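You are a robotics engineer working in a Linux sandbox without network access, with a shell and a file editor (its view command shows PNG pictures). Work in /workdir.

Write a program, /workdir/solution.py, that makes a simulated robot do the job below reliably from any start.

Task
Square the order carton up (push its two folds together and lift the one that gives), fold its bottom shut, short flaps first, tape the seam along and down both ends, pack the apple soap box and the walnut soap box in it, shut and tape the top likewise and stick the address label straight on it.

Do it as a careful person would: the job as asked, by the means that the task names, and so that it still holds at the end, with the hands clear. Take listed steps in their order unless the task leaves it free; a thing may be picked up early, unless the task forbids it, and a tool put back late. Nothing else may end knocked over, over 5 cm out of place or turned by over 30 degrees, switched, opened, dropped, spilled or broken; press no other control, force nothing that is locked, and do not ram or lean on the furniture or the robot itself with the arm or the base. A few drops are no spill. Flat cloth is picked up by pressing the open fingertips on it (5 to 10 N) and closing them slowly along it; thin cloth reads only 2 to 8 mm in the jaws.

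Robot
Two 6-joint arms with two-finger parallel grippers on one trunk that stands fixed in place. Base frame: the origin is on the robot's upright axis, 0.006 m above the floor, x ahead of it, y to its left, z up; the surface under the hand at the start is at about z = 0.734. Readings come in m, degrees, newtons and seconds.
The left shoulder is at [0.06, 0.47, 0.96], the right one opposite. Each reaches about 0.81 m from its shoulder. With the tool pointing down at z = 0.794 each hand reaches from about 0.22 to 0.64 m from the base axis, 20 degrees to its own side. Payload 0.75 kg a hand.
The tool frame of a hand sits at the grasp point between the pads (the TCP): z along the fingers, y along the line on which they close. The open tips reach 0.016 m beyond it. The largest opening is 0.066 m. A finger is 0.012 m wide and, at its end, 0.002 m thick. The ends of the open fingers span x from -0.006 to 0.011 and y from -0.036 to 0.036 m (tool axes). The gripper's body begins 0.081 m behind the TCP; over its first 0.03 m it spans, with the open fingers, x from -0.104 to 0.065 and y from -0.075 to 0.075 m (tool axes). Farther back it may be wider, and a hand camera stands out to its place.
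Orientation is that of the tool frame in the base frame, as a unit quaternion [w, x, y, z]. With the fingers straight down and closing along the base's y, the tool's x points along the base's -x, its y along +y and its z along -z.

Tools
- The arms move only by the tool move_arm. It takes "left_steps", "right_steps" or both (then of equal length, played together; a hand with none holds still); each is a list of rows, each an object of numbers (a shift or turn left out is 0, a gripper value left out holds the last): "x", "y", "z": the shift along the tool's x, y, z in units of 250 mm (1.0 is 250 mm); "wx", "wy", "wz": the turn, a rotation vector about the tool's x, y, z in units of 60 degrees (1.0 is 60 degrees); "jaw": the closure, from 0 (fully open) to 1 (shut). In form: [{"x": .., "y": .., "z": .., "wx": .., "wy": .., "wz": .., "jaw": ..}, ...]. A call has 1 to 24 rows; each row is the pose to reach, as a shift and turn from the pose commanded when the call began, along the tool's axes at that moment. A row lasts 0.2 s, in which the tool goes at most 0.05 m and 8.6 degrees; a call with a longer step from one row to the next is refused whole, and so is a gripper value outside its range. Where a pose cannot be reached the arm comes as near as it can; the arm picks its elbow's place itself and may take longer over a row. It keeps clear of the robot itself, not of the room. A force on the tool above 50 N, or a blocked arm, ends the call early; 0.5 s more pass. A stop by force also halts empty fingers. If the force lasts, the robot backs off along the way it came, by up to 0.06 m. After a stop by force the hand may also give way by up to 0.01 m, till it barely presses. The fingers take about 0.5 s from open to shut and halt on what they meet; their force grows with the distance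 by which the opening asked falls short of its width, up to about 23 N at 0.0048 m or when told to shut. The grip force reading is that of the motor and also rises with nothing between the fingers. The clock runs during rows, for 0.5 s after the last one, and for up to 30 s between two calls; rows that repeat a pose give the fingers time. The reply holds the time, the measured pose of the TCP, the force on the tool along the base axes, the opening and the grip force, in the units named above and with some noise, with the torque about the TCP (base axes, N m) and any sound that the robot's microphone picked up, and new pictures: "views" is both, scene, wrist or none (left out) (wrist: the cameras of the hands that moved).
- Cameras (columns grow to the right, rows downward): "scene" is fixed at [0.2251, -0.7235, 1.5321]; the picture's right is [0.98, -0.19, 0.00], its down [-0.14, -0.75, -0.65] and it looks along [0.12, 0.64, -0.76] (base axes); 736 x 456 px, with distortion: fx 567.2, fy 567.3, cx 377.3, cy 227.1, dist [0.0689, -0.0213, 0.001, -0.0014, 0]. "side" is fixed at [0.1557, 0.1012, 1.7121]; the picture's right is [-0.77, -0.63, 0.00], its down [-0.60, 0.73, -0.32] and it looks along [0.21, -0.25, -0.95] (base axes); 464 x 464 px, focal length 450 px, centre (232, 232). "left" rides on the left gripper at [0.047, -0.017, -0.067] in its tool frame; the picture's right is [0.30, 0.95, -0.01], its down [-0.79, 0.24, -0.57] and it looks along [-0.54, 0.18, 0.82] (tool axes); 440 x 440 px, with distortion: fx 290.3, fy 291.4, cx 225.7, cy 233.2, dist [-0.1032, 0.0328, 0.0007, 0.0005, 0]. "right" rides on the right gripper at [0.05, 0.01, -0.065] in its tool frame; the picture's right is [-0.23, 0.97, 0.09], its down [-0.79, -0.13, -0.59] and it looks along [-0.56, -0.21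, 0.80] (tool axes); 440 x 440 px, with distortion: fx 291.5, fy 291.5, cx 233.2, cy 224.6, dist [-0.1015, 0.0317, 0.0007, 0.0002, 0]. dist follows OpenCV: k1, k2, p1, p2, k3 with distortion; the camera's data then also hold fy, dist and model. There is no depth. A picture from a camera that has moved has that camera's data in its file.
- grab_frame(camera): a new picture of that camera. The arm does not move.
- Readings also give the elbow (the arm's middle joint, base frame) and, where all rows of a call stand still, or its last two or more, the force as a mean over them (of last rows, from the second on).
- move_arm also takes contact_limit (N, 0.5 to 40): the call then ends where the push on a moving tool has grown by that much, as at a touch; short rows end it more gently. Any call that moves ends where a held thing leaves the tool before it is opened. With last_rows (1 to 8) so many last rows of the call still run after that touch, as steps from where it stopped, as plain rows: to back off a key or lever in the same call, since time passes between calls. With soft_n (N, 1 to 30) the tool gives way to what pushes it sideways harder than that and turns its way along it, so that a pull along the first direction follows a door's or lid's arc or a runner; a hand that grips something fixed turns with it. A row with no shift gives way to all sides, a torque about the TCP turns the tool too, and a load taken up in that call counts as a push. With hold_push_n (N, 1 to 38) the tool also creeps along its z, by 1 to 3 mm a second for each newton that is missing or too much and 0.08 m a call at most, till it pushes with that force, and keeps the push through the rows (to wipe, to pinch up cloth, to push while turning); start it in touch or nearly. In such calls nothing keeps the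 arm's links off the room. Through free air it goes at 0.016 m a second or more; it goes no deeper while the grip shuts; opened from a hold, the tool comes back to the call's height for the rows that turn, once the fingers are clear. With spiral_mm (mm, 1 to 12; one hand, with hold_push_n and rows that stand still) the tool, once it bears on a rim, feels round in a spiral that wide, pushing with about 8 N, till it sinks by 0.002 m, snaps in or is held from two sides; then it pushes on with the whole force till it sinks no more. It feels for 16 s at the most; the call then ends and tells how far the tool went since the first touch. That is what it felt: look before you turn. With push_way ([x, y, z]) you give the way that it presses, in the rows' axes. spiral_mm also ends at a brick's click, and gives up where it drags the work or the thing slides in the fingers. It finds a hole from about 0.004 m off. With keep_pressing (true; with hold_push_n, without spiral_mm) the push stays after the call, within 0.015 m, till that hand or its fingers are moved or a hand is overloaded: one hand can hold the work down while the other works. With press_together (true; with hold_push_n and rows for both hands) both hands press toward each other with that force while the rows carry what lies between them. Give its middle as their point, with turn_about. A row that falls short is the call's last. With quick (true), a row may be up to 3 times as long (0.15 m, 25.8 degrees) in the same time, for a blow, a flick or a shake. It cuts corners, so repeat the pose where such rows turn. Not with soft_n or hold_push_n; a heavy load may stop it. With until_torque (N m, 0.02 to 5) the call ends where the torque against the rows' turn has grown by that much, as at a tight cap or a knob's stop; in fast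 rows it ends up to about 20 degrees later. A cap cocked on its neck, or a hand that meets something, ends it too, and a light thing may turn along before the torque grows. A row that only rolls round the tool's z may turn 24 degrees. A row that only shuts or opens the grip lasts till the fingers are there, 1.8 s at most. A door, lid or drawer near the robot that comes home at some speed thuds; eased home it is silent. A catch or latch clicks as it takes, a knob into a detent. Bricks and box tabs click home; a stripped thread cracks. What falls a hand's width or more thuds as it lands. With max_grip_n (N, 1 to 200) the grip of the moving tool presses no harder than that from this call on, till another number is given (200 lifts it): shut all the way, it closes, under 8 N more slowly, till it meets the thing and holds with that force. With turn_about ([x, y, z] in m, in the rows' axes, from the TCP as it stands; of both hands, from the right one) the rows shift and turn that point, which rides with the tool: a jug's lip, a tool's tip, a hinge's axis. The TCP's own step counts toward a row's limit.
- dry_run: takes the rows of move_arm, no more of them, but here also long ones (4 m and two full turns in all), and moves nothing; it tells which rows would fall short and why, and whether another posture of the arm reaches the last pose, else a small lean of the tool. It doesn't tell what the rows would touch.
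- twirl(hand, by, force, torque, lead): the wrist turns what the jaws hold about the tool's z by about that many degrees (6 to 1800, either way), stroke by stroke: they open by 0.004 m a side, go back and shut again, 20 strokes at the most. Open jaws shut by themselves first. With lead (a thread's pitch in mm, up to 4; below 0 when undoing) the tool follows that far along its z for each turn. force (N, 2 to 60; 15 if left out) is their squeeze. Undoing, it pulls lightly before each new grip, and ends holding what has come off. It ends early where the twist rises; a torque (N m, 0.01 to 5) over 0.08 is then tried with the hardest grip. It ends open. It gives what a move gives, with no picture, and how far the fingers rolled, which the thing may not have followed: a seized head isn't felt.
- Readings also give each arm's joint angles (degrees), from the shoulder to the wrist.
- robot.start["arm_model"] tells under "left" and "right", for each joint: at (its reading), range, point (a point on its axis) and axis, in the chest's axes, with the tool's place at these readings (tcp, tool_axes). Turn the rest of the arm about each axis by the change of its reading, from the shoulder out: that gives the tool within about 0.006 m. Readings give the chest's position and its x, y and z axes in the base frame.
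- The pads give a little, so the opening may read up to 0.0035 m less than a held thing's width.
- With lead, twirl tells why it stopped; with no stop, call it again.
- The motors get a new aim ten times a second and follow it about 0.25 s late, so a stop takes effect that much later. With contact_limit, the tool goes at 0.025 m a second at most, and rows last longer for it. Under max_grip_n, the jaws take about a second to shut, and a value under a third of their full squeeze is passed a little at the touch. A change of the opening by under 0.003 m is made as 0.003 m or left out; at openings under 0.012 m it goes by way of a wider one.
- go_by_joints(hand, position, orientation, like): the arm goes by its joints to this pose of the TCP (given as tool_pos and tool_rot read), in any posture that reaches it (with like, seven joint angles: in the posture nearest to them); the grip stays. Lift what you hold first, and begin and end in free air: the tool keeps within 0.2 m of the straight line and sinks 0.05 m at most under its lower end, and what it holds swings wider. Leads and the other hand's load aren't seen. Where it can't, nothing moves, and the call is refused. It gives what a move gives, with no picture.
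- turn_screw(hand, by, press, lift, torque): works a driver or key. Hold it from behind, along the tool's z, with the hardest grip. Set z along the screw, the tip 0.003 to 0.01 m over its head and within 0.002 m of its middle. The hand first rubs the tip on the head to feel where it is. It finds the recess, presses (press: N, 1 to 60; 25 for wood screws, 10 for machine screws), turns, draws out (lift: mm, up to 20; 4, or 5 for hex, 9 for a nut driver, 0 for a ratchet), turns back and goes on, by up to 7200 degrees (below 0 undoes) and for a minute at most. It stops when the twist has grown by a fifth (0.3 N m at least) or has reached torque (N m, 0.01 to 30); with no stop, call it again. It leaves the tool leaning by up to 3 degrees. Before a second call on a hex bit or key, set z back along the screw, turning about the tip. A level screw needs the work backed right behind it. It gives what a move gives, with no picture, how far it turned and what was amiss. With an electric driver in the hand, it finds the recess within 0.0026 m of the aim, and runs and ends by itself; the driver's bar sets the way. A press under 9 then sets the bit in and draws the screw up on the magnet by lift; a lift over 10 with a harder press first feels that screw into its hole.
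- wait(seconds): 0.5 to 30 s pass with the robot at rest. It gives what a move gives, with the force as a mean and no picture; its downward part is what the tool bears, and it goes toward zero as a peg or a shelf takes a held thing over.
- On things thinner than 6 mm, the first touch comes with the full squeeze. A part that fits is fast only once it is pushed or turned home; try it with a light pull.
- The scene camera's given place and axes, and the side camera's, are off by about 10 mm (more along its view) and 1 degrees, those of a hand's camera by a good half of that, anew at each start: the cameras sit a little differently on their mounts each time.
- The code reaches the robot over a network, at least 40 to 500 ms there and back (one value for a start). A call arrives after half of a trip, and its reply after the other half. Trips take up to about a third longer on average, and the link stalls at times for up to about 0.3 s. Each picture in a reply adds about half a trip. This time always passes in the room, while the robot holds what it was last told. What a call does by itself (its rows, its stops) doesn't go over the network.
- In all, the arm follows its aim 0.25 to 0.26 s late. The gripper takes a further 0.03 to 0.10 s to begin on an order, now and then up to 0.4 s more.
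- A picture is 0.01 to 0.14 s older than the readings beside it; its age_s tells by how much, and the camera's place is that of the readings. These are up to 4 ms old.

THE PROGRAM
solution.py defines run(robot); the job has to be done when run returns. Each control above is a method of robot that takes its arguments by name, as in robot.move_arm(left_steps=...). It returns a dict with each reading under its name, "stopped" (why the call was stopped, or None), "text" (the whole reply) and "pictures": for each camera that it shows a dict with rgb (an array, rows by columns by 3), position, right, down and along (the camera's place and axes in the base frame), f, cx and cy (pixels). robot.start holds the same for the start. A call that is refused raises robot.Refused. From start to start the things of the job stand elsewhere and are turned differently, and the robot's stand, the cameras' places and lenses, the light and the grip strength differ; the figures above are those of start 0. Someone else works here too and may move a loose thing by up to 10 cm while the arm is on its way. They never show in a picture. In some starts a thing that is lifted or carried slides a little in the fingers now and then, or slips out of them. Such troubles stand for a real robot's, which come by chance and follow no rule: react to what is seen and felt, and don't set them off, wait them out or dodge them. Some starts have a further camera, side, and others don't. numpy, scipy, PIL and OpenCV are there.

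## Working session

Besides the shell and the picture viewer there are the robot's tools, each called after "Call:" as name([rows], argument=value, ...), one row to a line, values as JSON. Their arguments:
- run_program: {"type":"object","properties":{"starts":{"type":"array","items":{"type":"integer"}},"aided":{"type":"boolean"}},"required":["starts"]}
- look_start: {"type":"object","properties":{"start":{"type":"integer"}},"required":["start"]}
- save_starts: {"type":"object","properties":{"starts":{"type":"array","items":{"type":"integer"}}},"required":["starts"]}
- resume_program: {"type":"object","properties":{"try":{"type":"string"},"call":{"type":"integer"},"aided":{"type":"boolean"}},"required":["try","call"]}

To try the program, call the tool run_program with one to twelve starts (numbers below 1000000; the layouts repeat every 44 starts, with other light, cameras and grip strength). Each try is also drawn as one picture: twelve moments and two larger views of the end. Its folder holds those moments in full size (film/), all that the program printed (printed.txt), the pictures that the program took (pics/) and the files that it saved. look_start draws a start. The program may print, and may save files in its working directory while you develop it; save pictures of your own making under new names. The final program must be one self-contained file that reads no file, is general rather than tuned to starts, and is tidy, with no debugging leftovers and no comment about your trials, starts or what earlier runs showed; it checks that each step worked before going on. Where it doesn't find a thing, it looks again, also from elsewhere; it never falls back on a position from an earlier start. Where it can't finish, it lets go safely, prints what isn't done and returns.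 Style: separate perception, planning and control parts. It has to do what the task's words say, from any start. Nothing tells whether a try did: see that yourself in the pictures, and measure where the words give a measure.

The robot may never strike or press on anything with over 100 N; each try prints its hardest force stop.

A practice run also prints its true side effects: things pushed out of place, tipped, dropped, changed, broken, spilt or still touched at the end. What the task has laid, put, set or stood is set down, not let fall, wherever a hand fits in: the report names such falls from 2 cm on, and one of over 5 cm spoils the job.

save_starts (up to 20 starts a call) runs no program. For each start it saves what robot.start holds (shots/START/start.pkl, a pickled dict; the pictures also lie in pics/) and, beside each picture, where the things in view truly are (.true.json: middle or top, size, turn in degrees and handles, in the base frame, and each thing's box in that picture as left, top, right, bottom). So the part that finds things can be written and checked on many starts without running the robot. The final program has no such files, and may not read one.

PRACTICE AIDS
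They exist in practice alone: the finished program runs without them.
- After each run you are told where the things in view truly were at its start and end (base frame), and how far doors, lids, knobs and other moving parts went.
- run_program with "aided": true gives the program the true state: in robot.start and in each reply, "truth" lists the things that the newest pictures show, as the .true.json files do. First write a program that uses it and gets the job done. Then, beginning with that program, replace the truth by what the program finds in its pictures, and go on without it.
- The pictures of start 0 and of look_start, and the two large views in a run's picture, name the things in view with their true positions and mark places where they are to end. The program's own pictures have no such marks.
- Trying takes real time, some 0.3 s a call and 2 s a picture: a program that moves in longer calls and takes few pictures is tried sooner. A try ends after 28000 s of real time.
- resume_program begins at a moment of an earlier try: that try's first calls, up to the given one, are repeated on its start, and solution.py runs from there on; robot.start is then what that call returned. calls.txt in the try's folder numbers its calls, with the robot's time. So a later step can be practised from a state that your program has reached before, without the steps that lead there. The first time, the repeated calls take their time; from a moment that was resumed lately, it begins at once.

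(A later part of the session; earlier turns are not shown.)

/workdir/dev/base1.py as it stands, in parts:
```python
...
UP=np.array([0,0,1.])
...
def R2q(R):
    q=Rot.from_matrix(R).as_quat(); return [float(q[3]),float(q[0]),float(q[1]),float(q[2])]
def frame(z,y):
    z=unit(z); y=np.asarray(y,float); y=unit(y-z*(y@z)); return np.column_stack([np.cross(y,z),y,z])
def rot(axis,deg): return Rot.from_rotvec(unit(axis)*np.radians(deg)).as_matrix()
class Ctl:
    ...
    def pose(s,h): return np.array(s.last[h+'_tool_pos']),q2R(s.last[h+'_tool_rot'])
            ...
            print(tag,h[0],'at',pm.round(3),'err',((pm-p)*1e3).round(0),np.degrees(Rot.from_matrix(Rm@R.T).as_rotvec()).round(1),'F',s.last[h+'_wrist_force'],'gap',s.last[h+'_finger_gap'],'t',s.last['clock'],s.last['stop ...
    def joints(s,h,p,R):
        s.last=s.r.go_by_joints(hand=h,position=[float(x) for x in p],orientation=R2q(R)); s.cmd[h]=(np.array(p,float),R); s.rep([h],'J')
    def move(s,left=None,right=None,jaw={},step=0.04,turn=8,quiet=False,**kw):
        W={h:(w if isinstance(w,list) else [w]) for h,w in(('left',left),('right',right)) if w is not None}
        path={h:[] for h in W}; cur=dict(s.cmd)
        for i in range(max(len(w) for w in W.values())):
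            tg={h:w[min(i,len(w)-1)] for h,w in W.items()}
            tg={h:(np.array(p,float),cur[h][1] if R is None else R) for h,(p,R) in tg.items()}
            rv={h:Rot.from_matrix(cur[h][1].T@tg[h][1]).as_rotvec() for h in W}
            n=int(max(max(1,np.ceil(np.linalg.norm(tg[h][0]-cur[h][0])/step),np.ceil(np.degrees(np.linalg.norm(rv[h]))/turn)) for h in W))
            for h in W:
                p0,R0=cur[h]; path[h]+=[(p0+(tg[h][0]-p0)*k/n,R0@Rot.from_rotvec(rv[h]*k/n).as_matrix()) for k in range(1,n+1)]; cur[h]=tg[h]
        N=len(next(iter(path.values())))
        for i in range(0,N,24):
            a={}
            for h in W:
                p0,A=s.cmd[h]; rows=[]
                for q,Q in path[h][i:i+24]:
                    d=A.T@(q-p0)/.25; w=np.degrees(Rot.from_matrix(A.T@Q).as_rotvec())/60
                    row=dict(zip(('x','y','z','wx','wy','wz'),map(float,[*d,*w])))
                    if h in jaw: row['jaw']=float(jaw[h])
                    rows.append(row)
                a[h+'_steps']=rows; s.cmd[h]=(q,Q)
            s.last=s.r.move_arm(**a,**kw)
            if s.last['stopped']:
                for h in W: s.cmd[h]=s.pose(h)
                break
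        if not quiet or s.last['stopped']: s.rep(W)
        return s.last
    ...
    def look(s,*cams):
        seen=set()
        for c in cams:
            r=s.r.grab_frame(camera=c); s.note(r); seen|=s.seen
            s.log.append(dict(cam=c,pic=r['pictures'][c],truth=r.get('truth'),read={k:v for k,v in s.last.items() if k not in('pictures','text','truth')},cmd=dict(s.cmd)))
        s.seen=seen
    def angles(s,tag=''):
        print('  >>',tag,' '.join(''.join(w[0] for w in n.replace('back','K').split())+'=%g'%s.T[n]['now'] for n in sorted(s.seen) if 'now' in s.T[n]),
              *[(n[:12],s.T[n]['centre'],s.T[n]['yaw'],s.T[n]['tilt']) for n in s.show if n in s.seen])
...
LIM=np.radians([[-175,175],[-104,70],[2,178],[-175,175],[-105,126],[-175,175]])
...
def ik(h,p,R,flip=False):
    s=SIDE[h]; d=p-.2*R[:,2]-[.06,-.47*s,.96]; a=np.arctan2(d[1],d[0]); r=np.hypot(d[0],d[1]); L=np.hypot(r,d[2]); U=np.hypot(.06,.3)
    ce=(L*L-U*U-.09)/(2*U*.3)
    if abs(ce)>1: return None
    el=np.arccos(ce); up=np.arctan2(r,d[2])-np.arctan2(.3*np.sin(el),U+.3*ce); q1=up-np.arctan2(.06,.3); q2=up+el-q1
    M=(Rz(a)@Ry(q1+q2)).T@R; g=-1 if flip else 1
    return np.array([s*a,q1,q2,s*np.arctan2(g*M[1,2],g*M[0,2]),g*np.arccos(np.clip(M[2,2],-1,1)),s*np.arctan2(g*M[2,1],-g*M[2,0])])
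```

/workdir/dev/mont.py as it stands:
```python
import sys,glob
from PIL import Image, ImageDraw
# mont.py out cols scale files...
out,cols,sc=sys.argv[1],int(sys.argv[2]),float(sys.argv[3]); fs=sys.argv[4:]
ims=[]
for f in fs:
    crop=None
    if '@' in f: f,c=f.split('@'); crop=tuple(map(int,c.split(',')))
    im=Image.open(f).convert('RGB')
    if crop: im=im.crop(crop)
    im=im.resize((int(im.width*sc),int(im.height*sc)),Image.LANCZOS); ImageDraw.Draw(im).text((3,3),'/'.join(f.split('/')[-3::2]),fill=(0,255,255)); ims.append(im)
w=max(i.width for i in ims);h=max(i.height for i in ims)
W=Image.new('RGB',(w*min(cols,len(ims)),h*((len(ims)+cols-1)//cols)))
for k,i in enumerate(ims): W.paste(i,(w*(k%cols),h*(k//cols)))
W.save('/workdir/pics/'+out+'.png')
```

Call:
resume_program(try="007_start3", call=46, aided=true)

```text
start 3: the program ran to its end; ended at 81 s after 22 calls; force stops 1, the hardest at 64 N; side effects: order soap b is still touched; picture: runs/010_start3/film.png
truly, at the start (base frame, m): order carton middle [0.403, -0.085, 0.739], turned -82.0 degrees; apple soap box middle [0.366, 0.352, 0.752], turned -157.0 degrees; order carton inside top [0.359, -0.091, 0.816], turned -82.0 degrees; walnut soap box middle [0.364, 0.217, 0.752], turned 119.0 degrees; address label middle [0.533, 0.14, 0.813], turned -75.0 degrees; order carton left bottom flap middle [0.314, -0.062, 0.746], turned to 0.0 degrees (shut 90.0, open 0.0); order carton left wall middle [0.398, -0.05, 0.746], turned to 2.0 degrees (shut 90.0, open 0.0); order carton front bottom flap middle [0.316, -0.098, 0.739], turned to 0.0 degrees (shut 90.0, open 0.0); order carton left top flap middle [0.482, -0.038, 0.746], turned to 0.0 degrees (shut 90.0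, open 0.0); order carton front top flap middle [0.491, -0.072, 0.739], turned to 0.0 degrees (shut 90.0, open 0.0); order carton back bottom flap middle [0.337, -0.246, 0.748], turned to 0.0 degrees (shut 90.0, open 0.0); order carton back wall middle [0.425, -0.233, 0.748], turned to 178.0 degrees (shut 90.0, open 0.0); label feeder middle [0.558, 0.146, 0.775], turned -75.0 degrees; order carton right bottom flap middle [0.346, -0.28, 0.742], turned to -0.0 degrees (shut 90.0, open 0.0); order carton right wall middle [0.43, -0.268, 0.742], turned to 2.0 degrees (shut 90.0, open 0.0); order carton back top flap middle [0.513, -0.22, 0.748], turned to 0.0 degrees (shut 90.0, open 0.0)
truly, at the end (base frame, m): order carton middle [0.4, -0.066, 0.739], turned -83.0 degrees; apple soap box middle [0.366, 0.352, 0.752], turned -157.0 degrees; order carton inside top [0.356, -0.071, 0.816], turned -83.0 degrees; walnut soap box middle [0.365, 0.236, 0.752], turned 117.0 degrees; address label middle [0.533, 0.14, 0.813], turned -75.0 degrees; order carton left wall middle [0.392, -0.003, 0.8], turned to 50.1 degrees (shut 90.0, open 0.0); order carton back wall middle [0.411, -0.161, 0.858], turned to 129.9 degrees (shut 90.0, open 0.0); order carton right wall middle [0.419, -0.224, 0.798], turned to 50.1 degrees (shut 90.0, open 0.0); order carton left top flap middle [0.476, 0.007, 0.8], turned to 0.0 degrees (shut 90.0, open 0.0); order carton back top flap middle [0.5, -0.15, 0.858], turned to 0.0 degrees (shut 90.0, open 0.0); order carton left bottom flap middle [0.308, -0.013, 0.8], turned to 0.0 degrees (shut 90.0, open 0.0); order carton back bottom flap middle [0.323, -0.172, 0.858], turned to 0.0 degrees (shut 90.0, open 0.0); order carton right bottom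 flap middle [0.335, -0.234, 0.797], turned to -0.0 degrees (shut 90.0, open 0.0); order carton front top flap middle [0.488, -0.055, 0.739], turned to 0.0 degrees (shut 90.0, open 0.0); order carton front bottom flap middle [0.312, -0.077, 0.739], turned to 0.1 degrees (shut 90.0, open 0.0); label feeder middle [0.558, 0.146, 0.775], turned -75.0 degrees
truly, parts that move: order carton left bottom flap turns from 90 (shut) to 0 (open) degrees: 0 at the start, 0 to 0 on the way, 0 at the end; order carton left wall turns from 90 (shut) to 0 (open) degrees: 2 at the start, 2 to 105.8 on the way, 50.1 at the end; order carton front bottom flap turns from 90 (shut) to 0 (open) degrees: 0 at the start, 0 to 0.1 on the way, 0.1 at the end; order carton left top flap turns from 90 (shut) to 0 (open) degrees: 0 at the start, 0 to 0 on the way, 0 at the end; order carton front top flap turns from 90 (shut) to 0 (open) degrees: 0 at the start, 0 to 0 on the way, 0 at the end; order carton back bottom flap turns from 90 (shut) to 0 (open) degrees: 0 at the start, 0 to 0 on the way, 0 at the end; order carton back wall turns from 90 (shut) to 0 (open) degrees: 178 at the start, 74.2 to 178 on the way, 129.9 at the end; order carton right bottom flap turns from 90 (shut) to 0 (open) degrees: -0 at the start, -0 to -0 on the way, -0 at the end
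 r at [ 0.422 -0.28   0.866] err [  3. -17. -10.] [-0.6  1.2 -1.5] F [1.6, -6.0, 1.7] gap 0.0 t 57.0  
  >>  Kbf=0 Ktf=0 Kw=125.5 fbf=0.1 ftf=0 lbf=0 ltf=0 lw=54.5 rbf=-0 rtf=-0 rw=54.5 ('order carton', [0.405, -0.075, 0.74], -84.0, 0)
 r at [ 0.407 -0.187  0.898] err [ -5.  -8. -12.] [-0.9  1.3  0.8] F [-2.9, -3.7, -0.2] gap 0.0 t 59.5  
  >>  Kbf=0 Ktf=0 Kw=87.4 fbf=0.1 ftf=0 lbf=0 ltf=0 lw=92.6 rbf=-0 rtf=-0 rw=92.6 ('order carton', [0.403, -0.076, 0.743], -85.0, 1)
 l at [0.391 0.047 0.767] err [ -4.  17. -27.] [2.5 1.8 2.4] F [-0.1, 5.5, -4.7] gap 0.0 t 61.9  
  >> 10 Kbf=0 Ktf=0 Kw=84.5 fbf=0.1 ftf=0 lbf=0 ltf=0 lw=95.5 rbf=-0 rtf=-0 rw=95.5 ('order carton', [0.402, -0.074, 0.753], -86.0, 6)
 l at [0.393 0.041 0.791] err [ -3.  20. -40.] [2.1 0.8 1.6] F [0.0, 4.3, -4.9] gap 0.0 t 63.4  
  >> 20 Kbf=0 Ktf=0 Kw=76.3 fbf=0.1 ftf=0 lbf=0 ltf=0 lw=103.7 rbf=-0 rtf=-0 rw=103.7 ('order carton', [0.405, -0.081, 0.765], -85.0, 12)
 l at [0.394 0.037 0.799] err [ -4.  33. -66.] [1.  0.8 2.2] F [2.3, 3.4, -4.4] gap 0.0 t 64.5  
  >> 30 Kbf=0 Ktf=0 Kw=74.3 fbf=0.1 ftf=0 lbf=0 ltf=0 lw=105.7 rbf=-0 rtf=-0 rw=105.7 ('order carton', [0.405, -0.081, 0.769], -85.0, 14)
 l at [0.382 0.046 0.743] err [0. 0. 0.] [0. 0. 0.] F [-3.2, 6.2, 5.9] gap 0.0 t 68.0 stopped in row 12 (left hand): the force on the tool passed its limit at 64 N (the readings are from after the stop); the commanded pose is now the measured one 
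  >>  Kbf=0 Ktf=0 Kw=86.9 fbf=0.1 ftf=0 lbf=0 ltf=0 lw=93.1 rbf=-0 rtf=-0 rw=93.1 ('order carton', [0.4, -0.076, 0.742], -84.0, 1)
 l at [0.388 0.071 0.748] err [-2. -0. -5.] [0.5 0.4 0.3] F [4.4, -4.0, -5.7] gap 0.0 t 69.9  
 r at [ 0.417 -0.244  0.895] err [ -2.  -5. -16.] [-1.1  1.6  0.6] F [6.7, 2.4, -3.5] gap 0.0 t 69.9  
  >>  Kbf=0 Ktf=0 Kw=129.9 fbf=0.1 ftf=0 lbf=0 ltf=0 lw=50.1 rbf=-0 rtf=-0 rw=50.1 ('order carton', [0.4, -0.066, 0.739], -83.0, 0)
  >> wait Kbf=0 Ktf=0 Kw=129.9 fbf=0.1 ftf=0 lbf=0 ltf=0 lw=50.1 rbf=-0 rtf=-0 rw=50.1 ('order carton', [0.4, -0.066, 0.739], -83.0, 0)
```

```bash
cd /workdir; python3 - <<'EOF'
s=open('dev/base1.py').read()
s=s.replace("""        N=len(next(iter(path.values())))
""","""        N=len(next(iter(path.values())))
        for h in W:
            q0=np.radians(np.delete(s.last[h+'_joint angles'],2))
            for k,(p,R) in enumerate(path[h]):
                qs=[ik(h,p,R,f) for f in(False,True)]
                if qs[0] is None: raise RuntimeError(f'{h} out of reach at {k}/{N} {p}')
                q=min((q0+(q-q0+np.pi)%(2*np.pi)-np.pi for q in qs),key=lambda q:abs(q-q0).sum())
                if (q<LIM[:,0]).any() or (q>LIM[:,1]).any(): raise RuntimeError(f'{h} joint limit at {k}/{N} {p} {np.degrees(q)}')
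                q0=q
""")
open('dev/base1.py','w').write(s)
import sys; sys.path.insert(0,'dev')
from base1 import *
ey=np.array([-.122,.993,0]); RL=frame(-UP-ey*0.9,-ey)
for z in (.745,.79,.83,.865): print(np.degrees(ik('left',np.array([.395,.03,z]),RL)))
EOF
cat runs/010_start3/calls.txt | sed -n 44,58p
```

```text
[ 43.9465  45.3435  96.0849  82.2913  25.1755 157.4232]
[ 43.9465  38.9727  97.3213  71.8954  26.3278 168.9575]
[ 43.9465  33.7816  97.3557  62.6738  28.3268 179.33  ]
[  43.9465   29.6718   96.564    55.2686   30.8597 -172.1598]
44 52.9 s move_arm
45 53.0 s grab_frame
46 53.1 s grab_frame
47 53.2 s grab_frame
48 57.0 s move_arm
49 57.1 s grab_frame
50 59.5 s move_arm
51 59.6 s grab_frame
52 59.7 s grab_frame
53 59.8 s grab_frame
54 61.9 s move_arm
55 61.9 s grab_frame
56 63.4 s move_arm
57 63.5 s grab_frame
58 64.5 s move_arm
```

```bash
cd /workdir; cat dev/base1.py > solution.py; cat >> solution.py <<'EOF'
def run(robot):
    c=Ctl(robot); c.look('scene'); zt=0.737
    def fr():
        T=c.T['order carton']; a=np.radians(T['yaw']+90)
        ex=np.array([np.cos(a),np.sin(a),0]); ey=np.cross(UP,ex); o=np.array([*T['centre'][:2],zt])
        return ex,ey,lambda x,y,z:o+ex*x+ey*y+UP*z
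    ex,ey,P=fr()
    RR=frame(-UP+ey*1.0,ey); RL=frame(-UP-ey*0.9,-ey)
    c.cmd['right']=(c.pose('right')[0]-np.array([3,-17,-10])*1e-3,RR)
    c.cmd['left']=(c.pose('left')[0]-np.array([-4,5,1])*1e-3,RL)
    def arc(d,lead=0,back=0):
        r=np.radians(d); b=np.radians(max(35,d/2)); R=frame(ey*np.cos(b)-UP*np.sin(b),ey)
        return P(-lead*0.4,-0.11+lead-0.15*np.cos(r),0.01+0.15*np.sin(r))-R[:,2]*back,R
    c.move(right=[arc(40,0,.01),arc(20,-.01,.01),arc(20,-.04,.02)],step=0.015,quiet=True); c.look('scene');c.angles('rest from 54')
    th=c.T['left wall']['now']; ex,ey,P=fr()
    c.move(right=arc(th,0,.04),jaw={'right':0.5},quiet=True)
    c.move(right=arc(th,0,.0),step=0.01,quiet=True); c.look('right')
    c.move(right=[arc(d,.03) for d in np.linspace(th,88,8)],step=0.015); c.look('scene','right');c.angles('88')
    c.move(right=[arc(d,-0.005) for d in np.linspace(80,20,8)],step=0.015,quiet=True); c.look('scene');c.angles('rest')
    th=c.T['left wall']['now']; ex,ey,P=fr()
    c.move(right=arc(th,0,.04),jaw={'right':0.5},quiet=True)
    c.move(right=arc(th,0,.0),step=0.01,quiet=True); c.look('scene');c.angles('rest')
    c.move(right=[arc(d,.03) for d in np.linspace(th,88,8)],step=0.015); c.look('scene');c.angles('88')
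    robot.wait(seconds=20)
    c.move(right=[arc(d,0,(88-d)*.001) for d in np.linspace(80,40,8)],step=0.015,quiet=True); c.look('scene');c.angles('rest after hold')
    th=c.T['left wall']['now']; ex,ey,P=fr()
    c.move(right=arc(th,0,.04),quiet=True)
    c.move(right=[arc(th)]+[arc(d,.03) for d in np.linspace(th,92,6)],step=0.015); c.look('scene');c.angles('92')
    c.move(right=(c.cmd['right'][0]-UP*0.02,None),step=0.005); c.look('scene');c.angles('press')
    c.move(left=[(c.cmd['left'][0]+UP*0.02+ey*.01,None),(c.cmd['left'][0]+UP*0.05+ey*.02,None)],quiet=True); c.look('scene');c.angles('left off')
    c.move(left=(c.cmd['left'][0]+UP*0.01+ey*.1,rot(UP,30)@RL),quiet=True)
    c.move(left=(c.cmd['left'][0]+UP*0.1+ey*.1,rot(UP,60)@frame(-UP,-ey)),quiet=True)
    for z in (0.125,0.10,0.075,0.05):
        b=np.radians(70); c.move(right=(P(0,-0.09,z),frame(ey*np.cos(b)-UP*np.sin(b),ey)),step=0.008); c.look('scene');c.angles(z)
    c.move(right=(P(0,-0.12,.22),None),step=0.015); c.look('scene');c.angles('released')
    robot.wait(seconds=10); c.look('scene','side');c.angles('wait')
EOF
```

```text
(no output)
```

Call:
resume_program(try="010_start3", call=49, aided=true)

```text
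start 3: the program crashed; ended at 111 s after 27 calls; force stops 0; side effects: none; picture: runs/011_start3/film.png
truly, at the start (base frame, m): order carton middle [0.403, -0.085, 0.739], turned -82.0 degrees; apple soap box middle [0.366, 0.352, 0.752], turned -157.0 degrees; order carton inside top [0.359, -0.091, 0.816], turned -82.0 degrees; walnut soap box middle [0.364, 0.217, 0.752], turned 119.0 degrees; address label middle [0.533, 0.14, 0.813], turned -75.0 degrees; order carton left bottom flap middle [0.314, -0.062, 0.746], turned to 0.0 degrees (shut 90.0, open 0.0); order carton left wall middle [0.398, -0.05, 0.746], turned to 2.0 degrees (shut 90.0, open 0.0); order carton front bottom flap middle [0.316, -0.098, 0.739], turned to 0.0 degrees (shut 90.0, open 0.0); order carton left top flap middle [0.482, -0.038, 0.746], turned to 0.0 degrees (shut 90.0, open 0.0); order carton front top flap middle [0.491, -0.072, 0.739], turned to 0.0 degrees (shut 90.0, open 0.0); order carton back bottom flap middle [0.337, -0.246, 0.748], turned to 0.0 degrees (shut 90.0, open 0.0); order carton back wall middle [0.425, -0.233, 0.748], turned to 178.0 degrees (shut 90.0, open 0.0); label feeder middle [0.558, 0.146, 0.775], turned -75.0 degrees; order carton right bottom flap middle [0.346, -0.28, 0.742], turned to -0.0 degrees (shut 90.0, open 0.0); order carton right wall middle [0.43, -0.268, 0.742], turned to 2.0 degrees (shut 90.0, open 0.0); order carton back top flap middle [0.513, -0.22, 0.748], turned to 0.0 degrees (shut 90.0, open 0.0)
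truly, at the end (base frame, m): order carton middle [0.425, -0.069, 0.739], turned -83.0 degrees; apple soap box middle [0.366, 0.352, 0.752], turned -157.0 degrees; order carton inside top [0.381, -0.074, 0.816], turned -83.0 degrees; walnut soap box middle [0.363, 0.219, 0.752], turned 118.0 degrees; address label middle [0.533, 0.14, 0.813], turned -75.0 degrees; order carton back wall middle [0.442, -0.214, 0.777], turned to 166.8 degrees (shut 90.0, open 0.0); order carton back bottom flap middle [0.354, -0.224, 0.777], turned to 0.0 degrees (shut 90.0, open 0.0); order carton back top flap middle [0.53, -0.203, 0.777], turned to 0.0 degrees (shut 90.0, open 0.0); label feeder middle [0.558, 0.146, 0.775], turned -75.0 degrees; order carton left wall middle [0.421, -0.031, 0.76], turned to 13.2 degrees (shut 90.0, open 0.0); order carton right wall middle [0.446, -0.251, 0.757], turned to 13.2 degrees (shut 90.0, open 0.0); order carton front bottom flap middle [0.337, -0.079, 0.739], turned to 0.1 degrees (shut 90.0, open 0.0); order carton left bottom flap middle [0.336, -0.041, 0.76], turned to 0.0 degrees (shut 90.0, open 0.0); order carton front top flap middle [0.513, -0.058, 0.74], turned to 0.7 degrees (shut 90.0, open 0.0); order carton left top flap middle [0.505, -0.022, 0.76], turned to 0.0 degrees (shut 90.0, open 0.0); order carton right bottom flap middle [0.362, -0.26, 0.756], turned to -0.1 degrees (shut 90.0, open 0.0)
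truly, parts that move: order carton left bottom flap turns from 90 (shut) to 0 (open) degrees: 0 at the start, 0 to 0 on the way, 0 at the end; order carton left wall turns from 90 (shut) to 0 (open) degrees: 2 at the start, 2 to 54.5 on the way, 13.2 at the end; order carton front bottom flap turns from 90 (shut) to 0 (open) degrees: 0 at the start, 0 to 0.1 on the way, 0.1 at the end; order carton left top flap turns from 90 (shut) to 0 (open) degrees: 0 at the start, 0 to 0 on the way, 0 at the end; order carton front top flap turns from 90 (shut) to 0 (open) degrees: 0 at the start, 0 to 0.8 on the way, 0.7 at the end; order carton back bottom flap turns from 90 (shut) to 0 (open) degrees: 0 at the start, 0 to 0 on the way, 0 at the end; order carton back wall turns from 90 (shut) to 0 (open) degrees: 178 at the start, 125.5 to 178 on the way, 166.8 at the end; order carton right bottom flap turns from 90 (shut) to 0 (open) degrees: -0 at the start, -0.1 to -0 on the way, -0.1 at the end
; the commanded pose is now the measured one 
  >> 88 Kbf=0 Ktf=0 Kw=152.6 fbf=0.1 ftf=0.8 lbf=0 ltf=0 lw=27.4 rbf=-0 rtf=-0 rw=27.4 ('order carton', [0.424, -0.06, 0.777], -79.0, 20)
  >> rest Kbf=0 Ktf=0 Kw=155.5 ftf=0.8 lbf=0 ltf=0 lw=24.5 rbf=-0 rtf=-0 rw=24.5 ('order carton', [0.419, -0.114, 0.739], -84.0, 0)
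  >> rest Kbf=0 Ktf=0 Kw=155.5 lbf=0 ltf=0 lw=24.5 rbf=-0 rtf=-0 rw=24.5 ('order carton', [0.428, -0.145, 0.743], -82.0, 2)
 r at [ 0.428 -0.222  0.894] err [ 12. -22.  -2.] [ 0.4  0.3 -2.8] F [-2.9, -14.2, 6.0] gap 0.035 t 78.0  
  >> 88 Kbf=0 Ktf=0 Kw=151 fbf=0.1 ftf=0.8 lbf=0 ltf=0 lw=29 rbf=-0 rtf=-0 rw=29 ('order carton', [0.421, -0.055, 0.774], -83.0, 18)
 r at [ 0.424 -0.246  0.896] err [0. 0. 0.] [0. 0. 0.] F [-0.6, 0.4, 0.3] gap 0.0325 t 100.5 stopped in row 4 (right hand): the held thing left the tool; the commanded pose is now the measured one 
  >> rest after hold Kbf=0 Ktf=0 Kw=154.7 fbf=0.1 ftf=0.8 lbf=0 ltf=0 lw=25.3 rbf=-0 rtf=-0 rw=25.3 ('order carton', [0.42, -0.058, 0.772], -85.0, 18)
 r at [ 0.413 -0.134  0.889] err [-2. -1. -8.] [-0.5  1.  -0.1] F [-1.1, -1.0, -2.8] gap 0.0322 t 106.6  
  >> 92 Kbf=0 Ktf=0 Kw=166.8 fbf=0.1 ftf=0.7 lbf=0 ltf=0 lw=13.2 rbf=-0.1 rw=13.2 ('order carton', [0.425, -0.069, 0.739], -83.0, 0)
 r at [ 0.417 -0.133  0.882] err [2. 1. 5.] [ 0.1 -0.7  0. ] F [1.5, 0.3, 2.4] gap 0.0322 t 108.3  
  >> press Kbf=0 Ktf=0 Kw=166.8 fbf=0.1 ftf=0.7 lbf=0 ltf=0 lw=13.2 rbf=-0.1 rw=13.2 ('order carton', [0.425, -0.069, 0.739], -83.0, 0)
  >> left off Kbf=0 Ktf=0 Kw=166.8 fbf=0.1 ftf=0.7 lbf=0 ltf=0 lw=13.2 rbf=-0.1 rw=13.2 ('order carton', [0.425, -0.069, 0.739], -83.0, 0)
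Traceback (most recent call last):
  File "solution.py", line 120, in run
    c.move(left=(c.cmd['left'][0]+UP*0.1+ey*.1,rot(UP,60)@frame(-UP,-ey)),quiet=True)
    ~~~~~~^^^^^^^^^^^^^^^^^^^^^^^^^^^^^^^^^^^^^^^^^^^^^^^^^^^^^^^^^^^^^^^^^^^^^^^^^^^
  File "solution.py", line 46, in move
    if (q<LIM[:,0]).any() or (q>LIM[:,1]).any(): raise RuntimeError(f'{h} joint limit at {k}/{N} {p} {np.degrees(q)}')
                                                 ^^^^^^^^^^^^^^^^^^^^^^^^^^^^^^^^^^^^^^^^^^^^^^^^^^^^^^^^^^^^^^^^^^^^^
RuntimeError: left joint limit at 1/7 [0.3808 0.1894 0.8321] [ 38.5961  14.7375 125.2727  28.3439  11.6714 236.969 ]
```

```bash
cd /workdir; head -3 runs/011_start3/printed.txt | cut -c1-250; python3 dev/mont.py a 4 0.7 $(ls runs/011_start3/pics/*.png | grep -v 000_ | head -8)
```

```text
  >> rest from 54 Ktf=0 Kw=164.3 fbf=0.1 ftf=0 lbf=0 ltf=0 lw=15.7 rbf=-0 rtf=-0 rw=15.7 ('order carton', [0.406, -0.078, 0.739], -84.0, 0)
 r at [ 0.443 -0.23   0.904] err [0. 0. 0.] [0. 0. 0.] F [2.1, -2.1, 2.6] gap 0.031 t 66.7 stopped in row 17 (right hand): the arm was blocked; the commanded pose is now the measured one 
  >> 88 Kbf=0 Ktf=0 Kw=152.6 fbf=0.1 ftf=0.8 lbf=0 ltf=0 lw=27.4 rbf=-0 rtf=-0 rw=27.4 ('order carton', [0.424, -0.06, 0.777], -79.0, 20)
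```

View /workdir/pics/a.png

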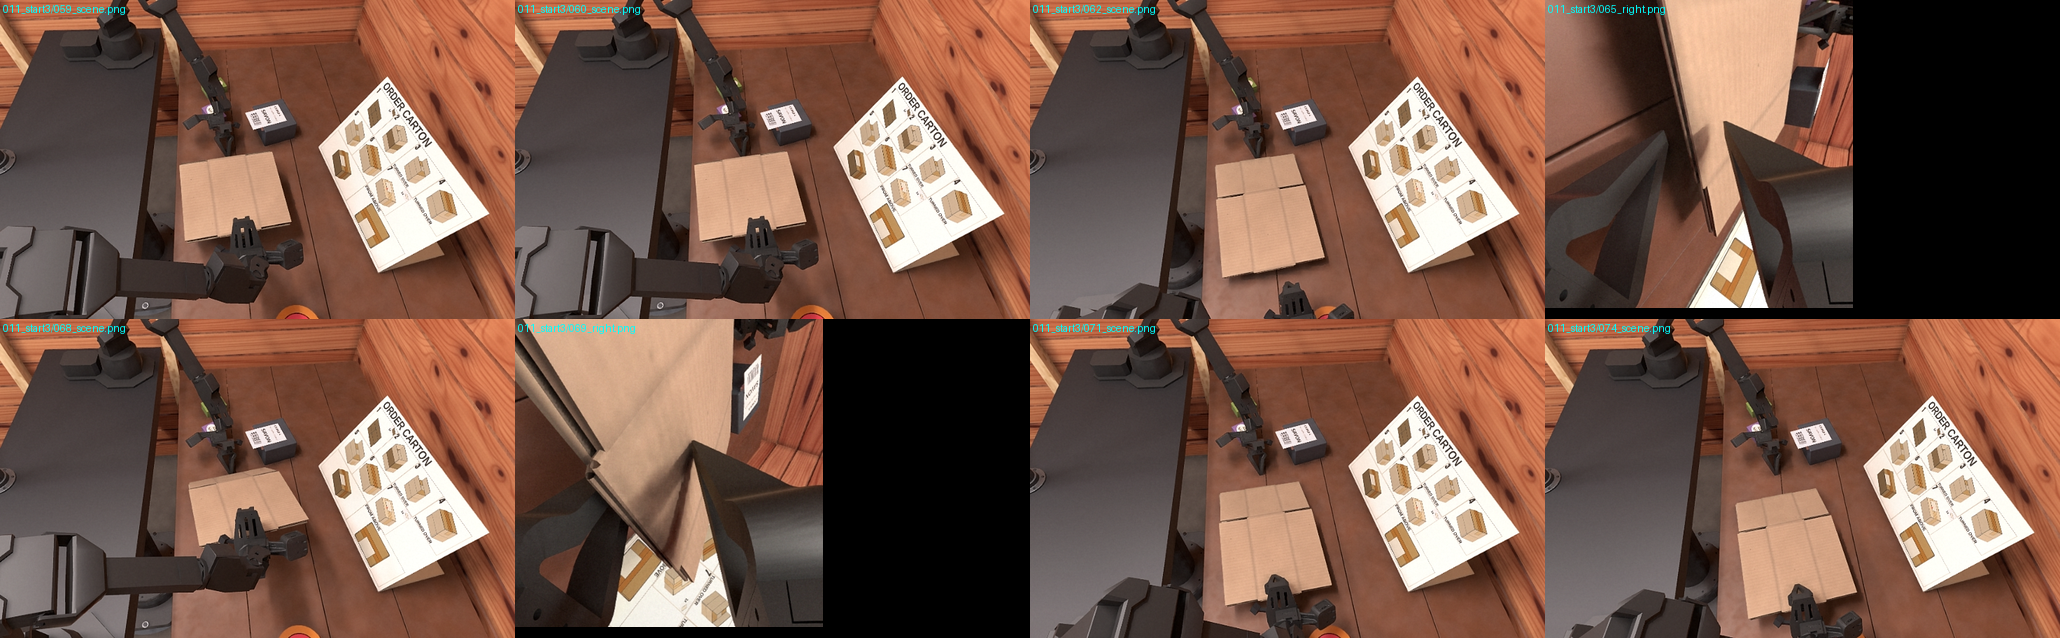

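```bash
cd /workdir; cat dev/base1.py > solution.py; cat >> solution.py <<'EOF'
def run(robot):
    c=Ctl(robot); c.look('scene'); zt=0.737
    def fr():
        T=c.T['order carton']; a=np.radians(T['yaw']+90)
        ex=np.array([np.cos(a),np.sin(a),0]); ey=np.cross(UP,ex); o=np.array([*T['centre'][:2],zt])
        return ex,ey,lambda x,y,z:o+ex*x+ey*y+UP*z
    ex,ey,P=fr()
    RR=frame(-UP+ey*1.0,ey); RL=frame(-UP-ey*0.9,-ey)
    c.cmd['right']=(c.pose('right')[0]-np.array([-5,-8,-12])*1e-3,RR)
    c.cmd['left']=(c.pose('left')[0]-np.array([-4,5,1])*1e-3,RL)
    b=np.radians(60); R=frame(ey*np.cos(b)-UP*np.sin(b),ey)
    c.move(right=[(P(0,-0.085,0.145),R)]*2,jaw={'right':0.6}); c.look('scene');c.angles('straddle')
    c.move(right=(P(0,-0.07,0.135),R),step=0.005); c.look('scene');c.angles('press')
    c.move(left=[(c.cmd['left'][0]+UP*0.015+ey*.02,None),(c.cmd['left'][0]+UP*0.04+ey*.04,rot(UP,-20)@RL)],quiet=True,step=0.01); c.look('scene');c.angles('left off')
    c.move(left=(c.cmd['left'][0]+UP*0.1+ey*.1,rot(UP,-90)@frame(-UP,-ey)),quiet=True)
    for z in (0.115,0.09):
        b=np.radians(70); c.move(right=(P(0,-0.075,z),frame(ey*np.cos(b)-UP*np.sin(b),ey)),step=0.008); c.look('scene');c.angles(z)
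    for zz,hold in ((0.09,20),(0.06,0),(0.03,0),(0.012,0),(None,0)):
        c.move(right=(P(0,-0.08,.21),None),step=0.015,quiet=True); c.look('scene');c.angles('released')
        robot.wait(seconds=5); c.look('scene');c.angles('wait')
        if zz is None: break
        ex,ey,P=fr(); th=np.radians(c.T['left wall']['now'] if 'left wall' in c.seen else 180-c.T['back wall']['now'])
        if th<1.35: break
        y0=-.11-.15*np.cos(th); 
        c.move(right=[(P(0,y0,.17),None),(P(0,y0,.145),None),(P(0,-.07,.135),None),(P(0,-.075,zz),None)],step=0.008); c.look('scene');c.angles(zz)
        if hold: robot.wait(seconds=hold)
EOF
sed -i "s/for n in sorted(s.seen) if 'now' in s.T\[n\])/for n in sorted(s.seen) if abs(s.T[n].get('now',0))>1)/" solution.py dev/base1.py
```

```text
(no output)
```

Call:
resume_program(try="010_start3", call=51, aided=true)

```text
start 3: the program ran to its end; ended at 150 s after 41 calls; force stops 4, the hardest at 53 N; side effects: order box right is still touched; picture: runs/012_start3/film.png
truly, at the start (base frame, m): order carton middle [0.403, -0.085, 0.739], turned -82.0 degrees; apple soap box middle [0.366, 0.352, 0.752], turned -157.0 degrees; order carton inside top [0.359, -0.091, 0.816], turned -82.0 degrees; walnut soap box middle [0.364, 0.217, 0.752], turned 119.0 degrees; address label middle [0.533, 0.14, 0.813], turned -75.0 degrees; order carton left bottom flap middle [0.314, -0.062, 0.746], turned to 0.0 degrees (shut 90.0, open 0.0); order carton left wall middle [0.398, -0.05, 0.746], turned to 2.0 degrees (shut 90.0, open 0.0); order carton front bottom flap middle [0.316, -0.098, 0.739], turned to 0.0 degrees (shut 90.0, open 0.0); order carton left top flap middle [0.482, -0.038, 0.746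], turned to 0.0 degrees (shut 90.0, open 0.0); order carton front top flap middle [0.491, -0.072, 0.739], turned to 0.0 degrees (shut 90.0, open 0.0); order carton back bottom flap middle [0.337, -0.246, 0.748], turned to 0.0 degrees (shut 90.0, open 0.0); order carton back wall middle [0.425, -0.233, 0.748], turned to 178.0 degrees (shut 90.0, open 0.0); label feeder middle [0.558, 0.146, 0.775], turned -75.0 degrees; order carton right bottom flap middle [0.346, -0.28, 0.742], turned to -0.0 degrees (shut 90.0, open 0.0); order carton right wall middle [0.43, -0.268, 0.742], turned to 2.0 degrees (shut 90.0, open 0.0); order carton back top flap middle [0.513, -0.22, 0.748], turned to 0.0 degrees (shut 90.0, open 0.0)
truly, at the end (base frame, m): order carton middle [0.409, -0.358, 0.763], turned -91.0 degrees; apple soap box middle [0.366, 0.352, 0.752], turned -157.0 degrees; order carton inside top [0.366, -0.34, 0.839], turned -91.0 degrees; walnut soap box middle [0.364, 0.233, 0.752], turned 117.0 degrees; address label middle [0.533, 0.14, 0.813], turned -75.0 degrees; order carton right wall middle [0.409, -0.435, 0.857], turned to 102.3 degrees (shut 90.0, open 0.0); order carton back wall middle [0.413, -0.294, 0.903], turned to 77.7 degrees (shut 90.0, open 0.0); order carton right bottom flap middle [0.324, -0.433, 0.859], turned to -0.0 degrees (shut 90.0, open 0.0); order carton right top flap middle [0.494, -0.436, 0.856], turned to 1.5 degrees (shut 90.0, open 0.0); order carton back bottom flap middle [0.324, -0.292, 0.904], turned to 0.0 degrees (shut 90.0, open 0.0); order carton back top flap middle [0.502, -0.297, 0.902], turned to 0.1 degrees (shut 90.0, open 0.0); order carton front bottom flap middle [0.321, -0.355, 0.765], turned to 1.2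 degrees (shut 90.0, open 0.0); order carton front top flap middle [0.498, -0.36, 0.762], turned to 0.4 degrees (shut 90.0, open 0.0); label feeder middle [0.558, 0.146, 0.775], turned -75.0 degrees; order carton left wall middle [0.414, -0.217, 0.809], turned to 102.3 degrees (shut 90.0, open 0.0); order carton left bottom flap middle [0.329, -0.215, 0.81], turned to -0.0 degrees (shut 90.0, open 0.0)
truly, parts that move: order carton left bottom flap turns from 90 (shut) to 0 (open) degrees: 0 at the start, 0 to 0 on the way, -0 at the end; order carton left wall turns from 90 (shut) to 0 (open) degrees: 2 at the start, 2 to 135 on the way, 102.3 at the end; order carton front bottom flap turns from 90 (shut) to 0 (open) degrees: 0 at the start, 0 to 1.3 on the way, 1.2 at the end; order carton left top flap turns from 90 (shut) to 0 (open) degrees: 0 at the start, 0 to 0.5 on the way, 0.5 at the end; order carton front top flap turns from 90 (shut) to 0 (open) degrees: 0 at the start, 0 to 2.7 on the way, 0.4 at the end; order carton back bottom flap turns from 90 (shut) to 0 (open) degrees: 0 at the start, 0 to 0 on the way, 0 at the end; order carton back wall turns from 90 (shut) to 0 (open) degrees: 178 at the start, 45 to 178 on the way, 77.7 at the end; order carton right bottom flap turns from 90 (shut) to 0 (open) degrees: -0 at the start, -0 to -0 on the way, -0 at the end
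 0.09 Kw=45 lw=135 rw=135 ('order carton', [0.41, -0.145, 0.739], -81.0, 0)
  >> released Kw=63.6 ftf=2.7 lw=116.4 rw=116.4 ('order carton', [0.388, -0.159, 0.771], -77.0, 15)
  >> wait Kw=63.8 ftf=2.7 lw=116.2 rw=116.2 ('order carton', [0.388, -0.159, 0.771], -77.0, 15)
 r at [ 0.41  -0.221  0.864] err [0. 0. 0.] [0. 0. 0.] F [3.2, 2.1, 3.9] gap 0.0254 t 83.6 stopped in row 22 (right hand): the force on the tool passed its limit at 50 N (the readings are from after the stop); the commanded pose is now the measured one 
  >> 0.09 Kw=45 ftf=1.3 lw=135 rw=135 ('order carton', [0.411, -0.225, 0.739], -81.0, 0)
  >> released Kw=68.7 ftf=1.3 lw=111.3 rw=111.3 ('order carton', [0.396, -0.229, 0.77], -79.0, 16)
  >> wait Kw=69.1 ftf=1.3 lw=110.9 rw=110.9 ('order carton', [0.396, -0.229, 0.771], -79.0, 17)
 r at [ 0.427 -0.288  0.864] err [0. 0. 0.] [0. 0. 0.] F [2.1, 1.8, 3.7] gap 0.0242 t 117.0 stopped in row 23 (right hand): the force on the tool passed its limit at 52 N (the readings are from after the stop); the commanded pose is now the measured one 
  >> 0.06 Kw=45 fbf=1.3 ftf=1.2 lw=135 rw=135 ('order carton', [0.43, -0.291, 0.739], -86.0, 0)
  >> released Kw=73.9 fbf=1.3 ftf=1.2 lw=106.1 rw=106.1 ('order carton', [0.401, -0.279, 0.766], -84.0, 13)
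  >> wait Kw=73.9 fbf=1.3 ftf=1.2 lw=106.1 rw=106.1 ('order carton', [0.4, -0.278, 0.766], -84.0, 13)
 r at [ 0.42  -0.341  0.864] err [0. 0. 0.] [0. 0. 0.] F [0.0, 1.7, 2.1] gap 0.0226 t 129.4 stopped in row 21 (right hand): the force on the tool passed its limit at 50 N (the readings are from after the stop); the commanded pose is now the measured one 
  >> 0.03 Kw=45 fbf=1.3 lw=135 rtf=1.5 rw=135 ('order carton', [0.425, -0.343, 0.739], -90.0, 0)
  >> released Kw=75 fbf=1.2 lw=105 rtf=1.5 rw=105 ('order carton', [0.405, -0.322, 0.765], -88.0, 13)
  >> wait Kw=75.2 fbf=1.2 lw=104.8 rtf=1.5 rw=104.8 ('order carton', [0.405, -0.322, 0.765], -88.0, 13)
 r at [ 0.422 -0.384  0.864] err [0. 0. 0.] [0. 0. 0.] F [-0.4, 1.1, -0.3] gap 0.0161 t 141.8 stopped in row 21 (right hand): the force on the tool passed its limit at 53 N (the readings are from after the stop); the commanded pose is now the measured one 
  >> 0.012 Kw=45.3 fbf=1.2 lw=134.7 rtf=1.5 rw=134.7 ('order carton', [0.429, -0.384, 0.739], -93.0, 0)
  >> released Kw=77.6 fbf=1.2 lw=102.4 rtf=1.5 rw=102.4 ('order carton', [0.41, -0.358, 0.763], -91.0, 12)
  >> wait Kw=77.7 fbf=1.2 lw=102.3 rtf=1.5 rw=102.3 ('order carton', [0.41, -0.358, 0.763], -91.0, 12)
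```

```bash
cd /workdir; head -10 runs/012_start3/printed.txt | cut -c1-250; sed -n 50,68p runs/012_start3/calls.txt | tr '\n' ';'
```

```text
 r at [ 0.421 -0.169  0.904] err [10. -8. 22.] [ 2.3 -1.5  0.3] F [-8.3, -12.0, 30.4] gap 0.0245 t 61.0  
  >> straddle Kw=80.7 lw=99.4 rw=99.3 ('order carton', [0.41, -0.087, 0.74], -82.0, 0)
 r at [ 0.413 -0.154  0.874] err [ 4. -8.  3.] [ 0.4 -0.9  2.4] F [-2.3, -4.2, 10.2] gap 0.0254 t 62.5  
  >> press Kw=45.6 lw=134.4 rw=134.4 ('order carton', [0.411, -0.143, 0.751], -80.0, 6)
  >> left off Kw=49.9 lw=130.1 rw=130.1 ('order carton', [0.409, -0.143, 0.739], -79.0, 0)
 r at [ 0.405 -0.146  0.863] err [-5.  5. 11.] [ 1.3 -1.4  4.9] F [-9.0, -4.9, 19.6] gap 0.0248 t 68.7  
  >> 0.115 Kw=45 lw=135 rw=135 ('order carton', [0.404, -0.15, 0.739], -78.0, 0)
 r at [ 0.411 -0.141  0.863] err [ 1.  9. 36.] [ 2.9 -2.2  2.7] F [-12.9, -12.3, 44.9] gap 0.0242 t 70.1  
  >> 0.09 Kw=45 lw=135 rw=135 ('order carton', [0.41, -0.145, 0.739], -81.0, 0)
  >> released Kw=63.6 ftf=2.7 lw=116.4 rw=116.4 ('order carton', [0.388, -0.159, 0.771], -77.0, 15)
50 59.5 s move_arm;51 59.6 s grab_frame;52 59.7 s grab_frame;53 61.0 s move_arm;54 61.0 s grab_frame;55 62.5 s move_arm;56 62.5 s grab_frame;57 64.5 s move_arm;58 64.6 s grab_frame;59 67.5 s move_arm;60 68.7 s move_arm;61 68.7 s grab_frame;62 70.1 s move_arm;63 70.2 s grab_frame;64 72.7 s move_arm;65 72.7 s grab_frame;66 78.4 s wait;67 78.5 s grab_frame;68 83.6 s move_arm;
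```

```bash
cd /workdir
cat dev/base1.py > solution.py; cat >> solution.py <<'EOF'
def run(robot):
    c=Ctl(robot); c.look('scene'); zt=0.737
    def fr():
        T=c.T['order carton']; a=np.radians(T['yaw']+90)
        ex=np.array([np.cos(a),np.sin(a),0]); ey=np.cross(UP,ex); o=np.array([*T['centre'][:2],zt])
        return ex,ey,lambda x,y,z:o+ex*x+ey*y+UP*z
    ex,ey,P=fr()
    c.move(right=(c.cmd['right'][0]+UP*.03-ey*.01,None),jaw={'right':0},step=0.008,quiet=True)
    c.move(right=(c.cmd['right'][0]+UP*.06-ey*.05,None),left=(c.cmd['left'][0]+UP*.1,None),step=0.015,quiet=True) if 0 else c.move(right=(c.cmd['right'][0]+UP*.06-ey*.05,None),step=0.015,quiet=True)
    c.look('scene');c.angles('released'); robot.wait(seconds=20); c.look('scene');c.angles('wait')
    c.move(left=(c.cmd['left'][0]+UP*0.12+ey*.04,rot(UP,-90)@frame(-UP,-ey)),quiet=True)
    ex,ey,P=fr(); th=np.radians(c.T['left wall']['now']); m=P(0,-.075*np.cos(th),.004+.075*np.sin(th))
    def pose(s,a,half,m,b=np.radians(30)):
        R=rot(ey,a)@frame(-s*ey*np.cos(b)-UP*np.sin(b),s*ex); return m+s*ey*half-R[:,2]*.014,R
    c.joints('left',*pose(1,-45,.15,m+UP*.08)); c.joints('right',*pose(-1,-45,.16,m+UP*.08))
    c.move(left=pose(1,-45,.14,m),right=pose(-1,-45,.14,m),jaw={'left':0,'right':0})
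    c.move(left=pose(1,-45,.098,m),right=pose(-1,-45,.098,m),step=.008); c.look('scene');c.angles('pressed')
    def seq(s): return [pose(s,a,.098,m+UP*h) for a,h in((-45,.03),(-40,.06),(-20,.095),(20,.1),(40,.085),(45,.075))]
    c.move(left=seq(1),right=seq(-1),step=.015,turn=6); c.look('scene');c.angles('turned')
    m2=m.copy(); m2[2]=zt+.126
    c.move(left=pose(1,45,.098,m2),right=pose(-1,45,.098,m2),step=.008); c.look('scene');c.angles('down')
    c.move(left=pose(1,45,.15,m2),right=pose(-1,45,.15,m2),step=.01); c.look('scene','side','left','right');c.angles('free')
    print(c.T['order carton'],c.T['left wall'],c.T['left bottom flap'])
EOF
python3 - <<'EOF'
import sys; sys.path.insert(0,'/workdir/dev')
from base1 import *
for yaw in (0,11):
  ex=rot(UP,yaw)[:,0]; ey=np.cross(UP,ex)
  for s,h in((1,'left'),(-1,'right')):
    for a in(-45,0,45):
        b=np.radians(30); R=rot(ey,a)@frame(-s*ey*np.cos(b)-UP*np.sin(b),s*ex); q=ik(h,np.array([.41,-.143,.85+a*.0007])+s*ey*.098-R[:,2]*.014,R)
        print(yaw,h,a,None if q is None else np.degrees(q).round())
EOF
```

```text
0 left -45 [ 50.  44. 100. 151.  35. 149.]
0 left 0 [  43.   42.   86.   88.   39. -115.]
0 left 45 [ 38.  52.  66.  78.  67. -63.]
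0 right -45 [  9.  31. 135. 116.  63. 144.]
0 right 0 [   7.   26.  120.   77.   62. -141.]
0 right 45 [  6.  35. 101.  64.  86. -89.]
11 left -45 [  58.   42.  104. -179.   35.  130.]
11 left 0 [  49.   37.   96.  109.   28. -127.]
11 left 45 [ 41.  43.  84.  90.  54. -72.]
11 right -45 [  6.  35. 123.  98.  64. 154.]
11 right 0 [   7.   32.  107.   66.   70. -136.]
11 right 45 [  8.  42.  86.  58.  96. -85.]
```

```bash
cd /workdir; python3 - <<'EOF'
for f in('dev/base1.py','solution.py'):
    s=open(f).read()
    s=s.replace("def joints(s,h,p,R):","def joints(s,h,p,R,flip=None):\n        kw={} if flip is None else dict(like=[float(x) for x in np.insert(np.degrees(ik(h,p,R,flip)),2,0)])").replace("orientation=R2q(R));","orientation=R2q(R),**kw);")
    s=s.replace("m+UP*.08))","m+UP*.08),flip=True)")
    open(f,'w').write(s)
EOF
```

```text
(no output)
```

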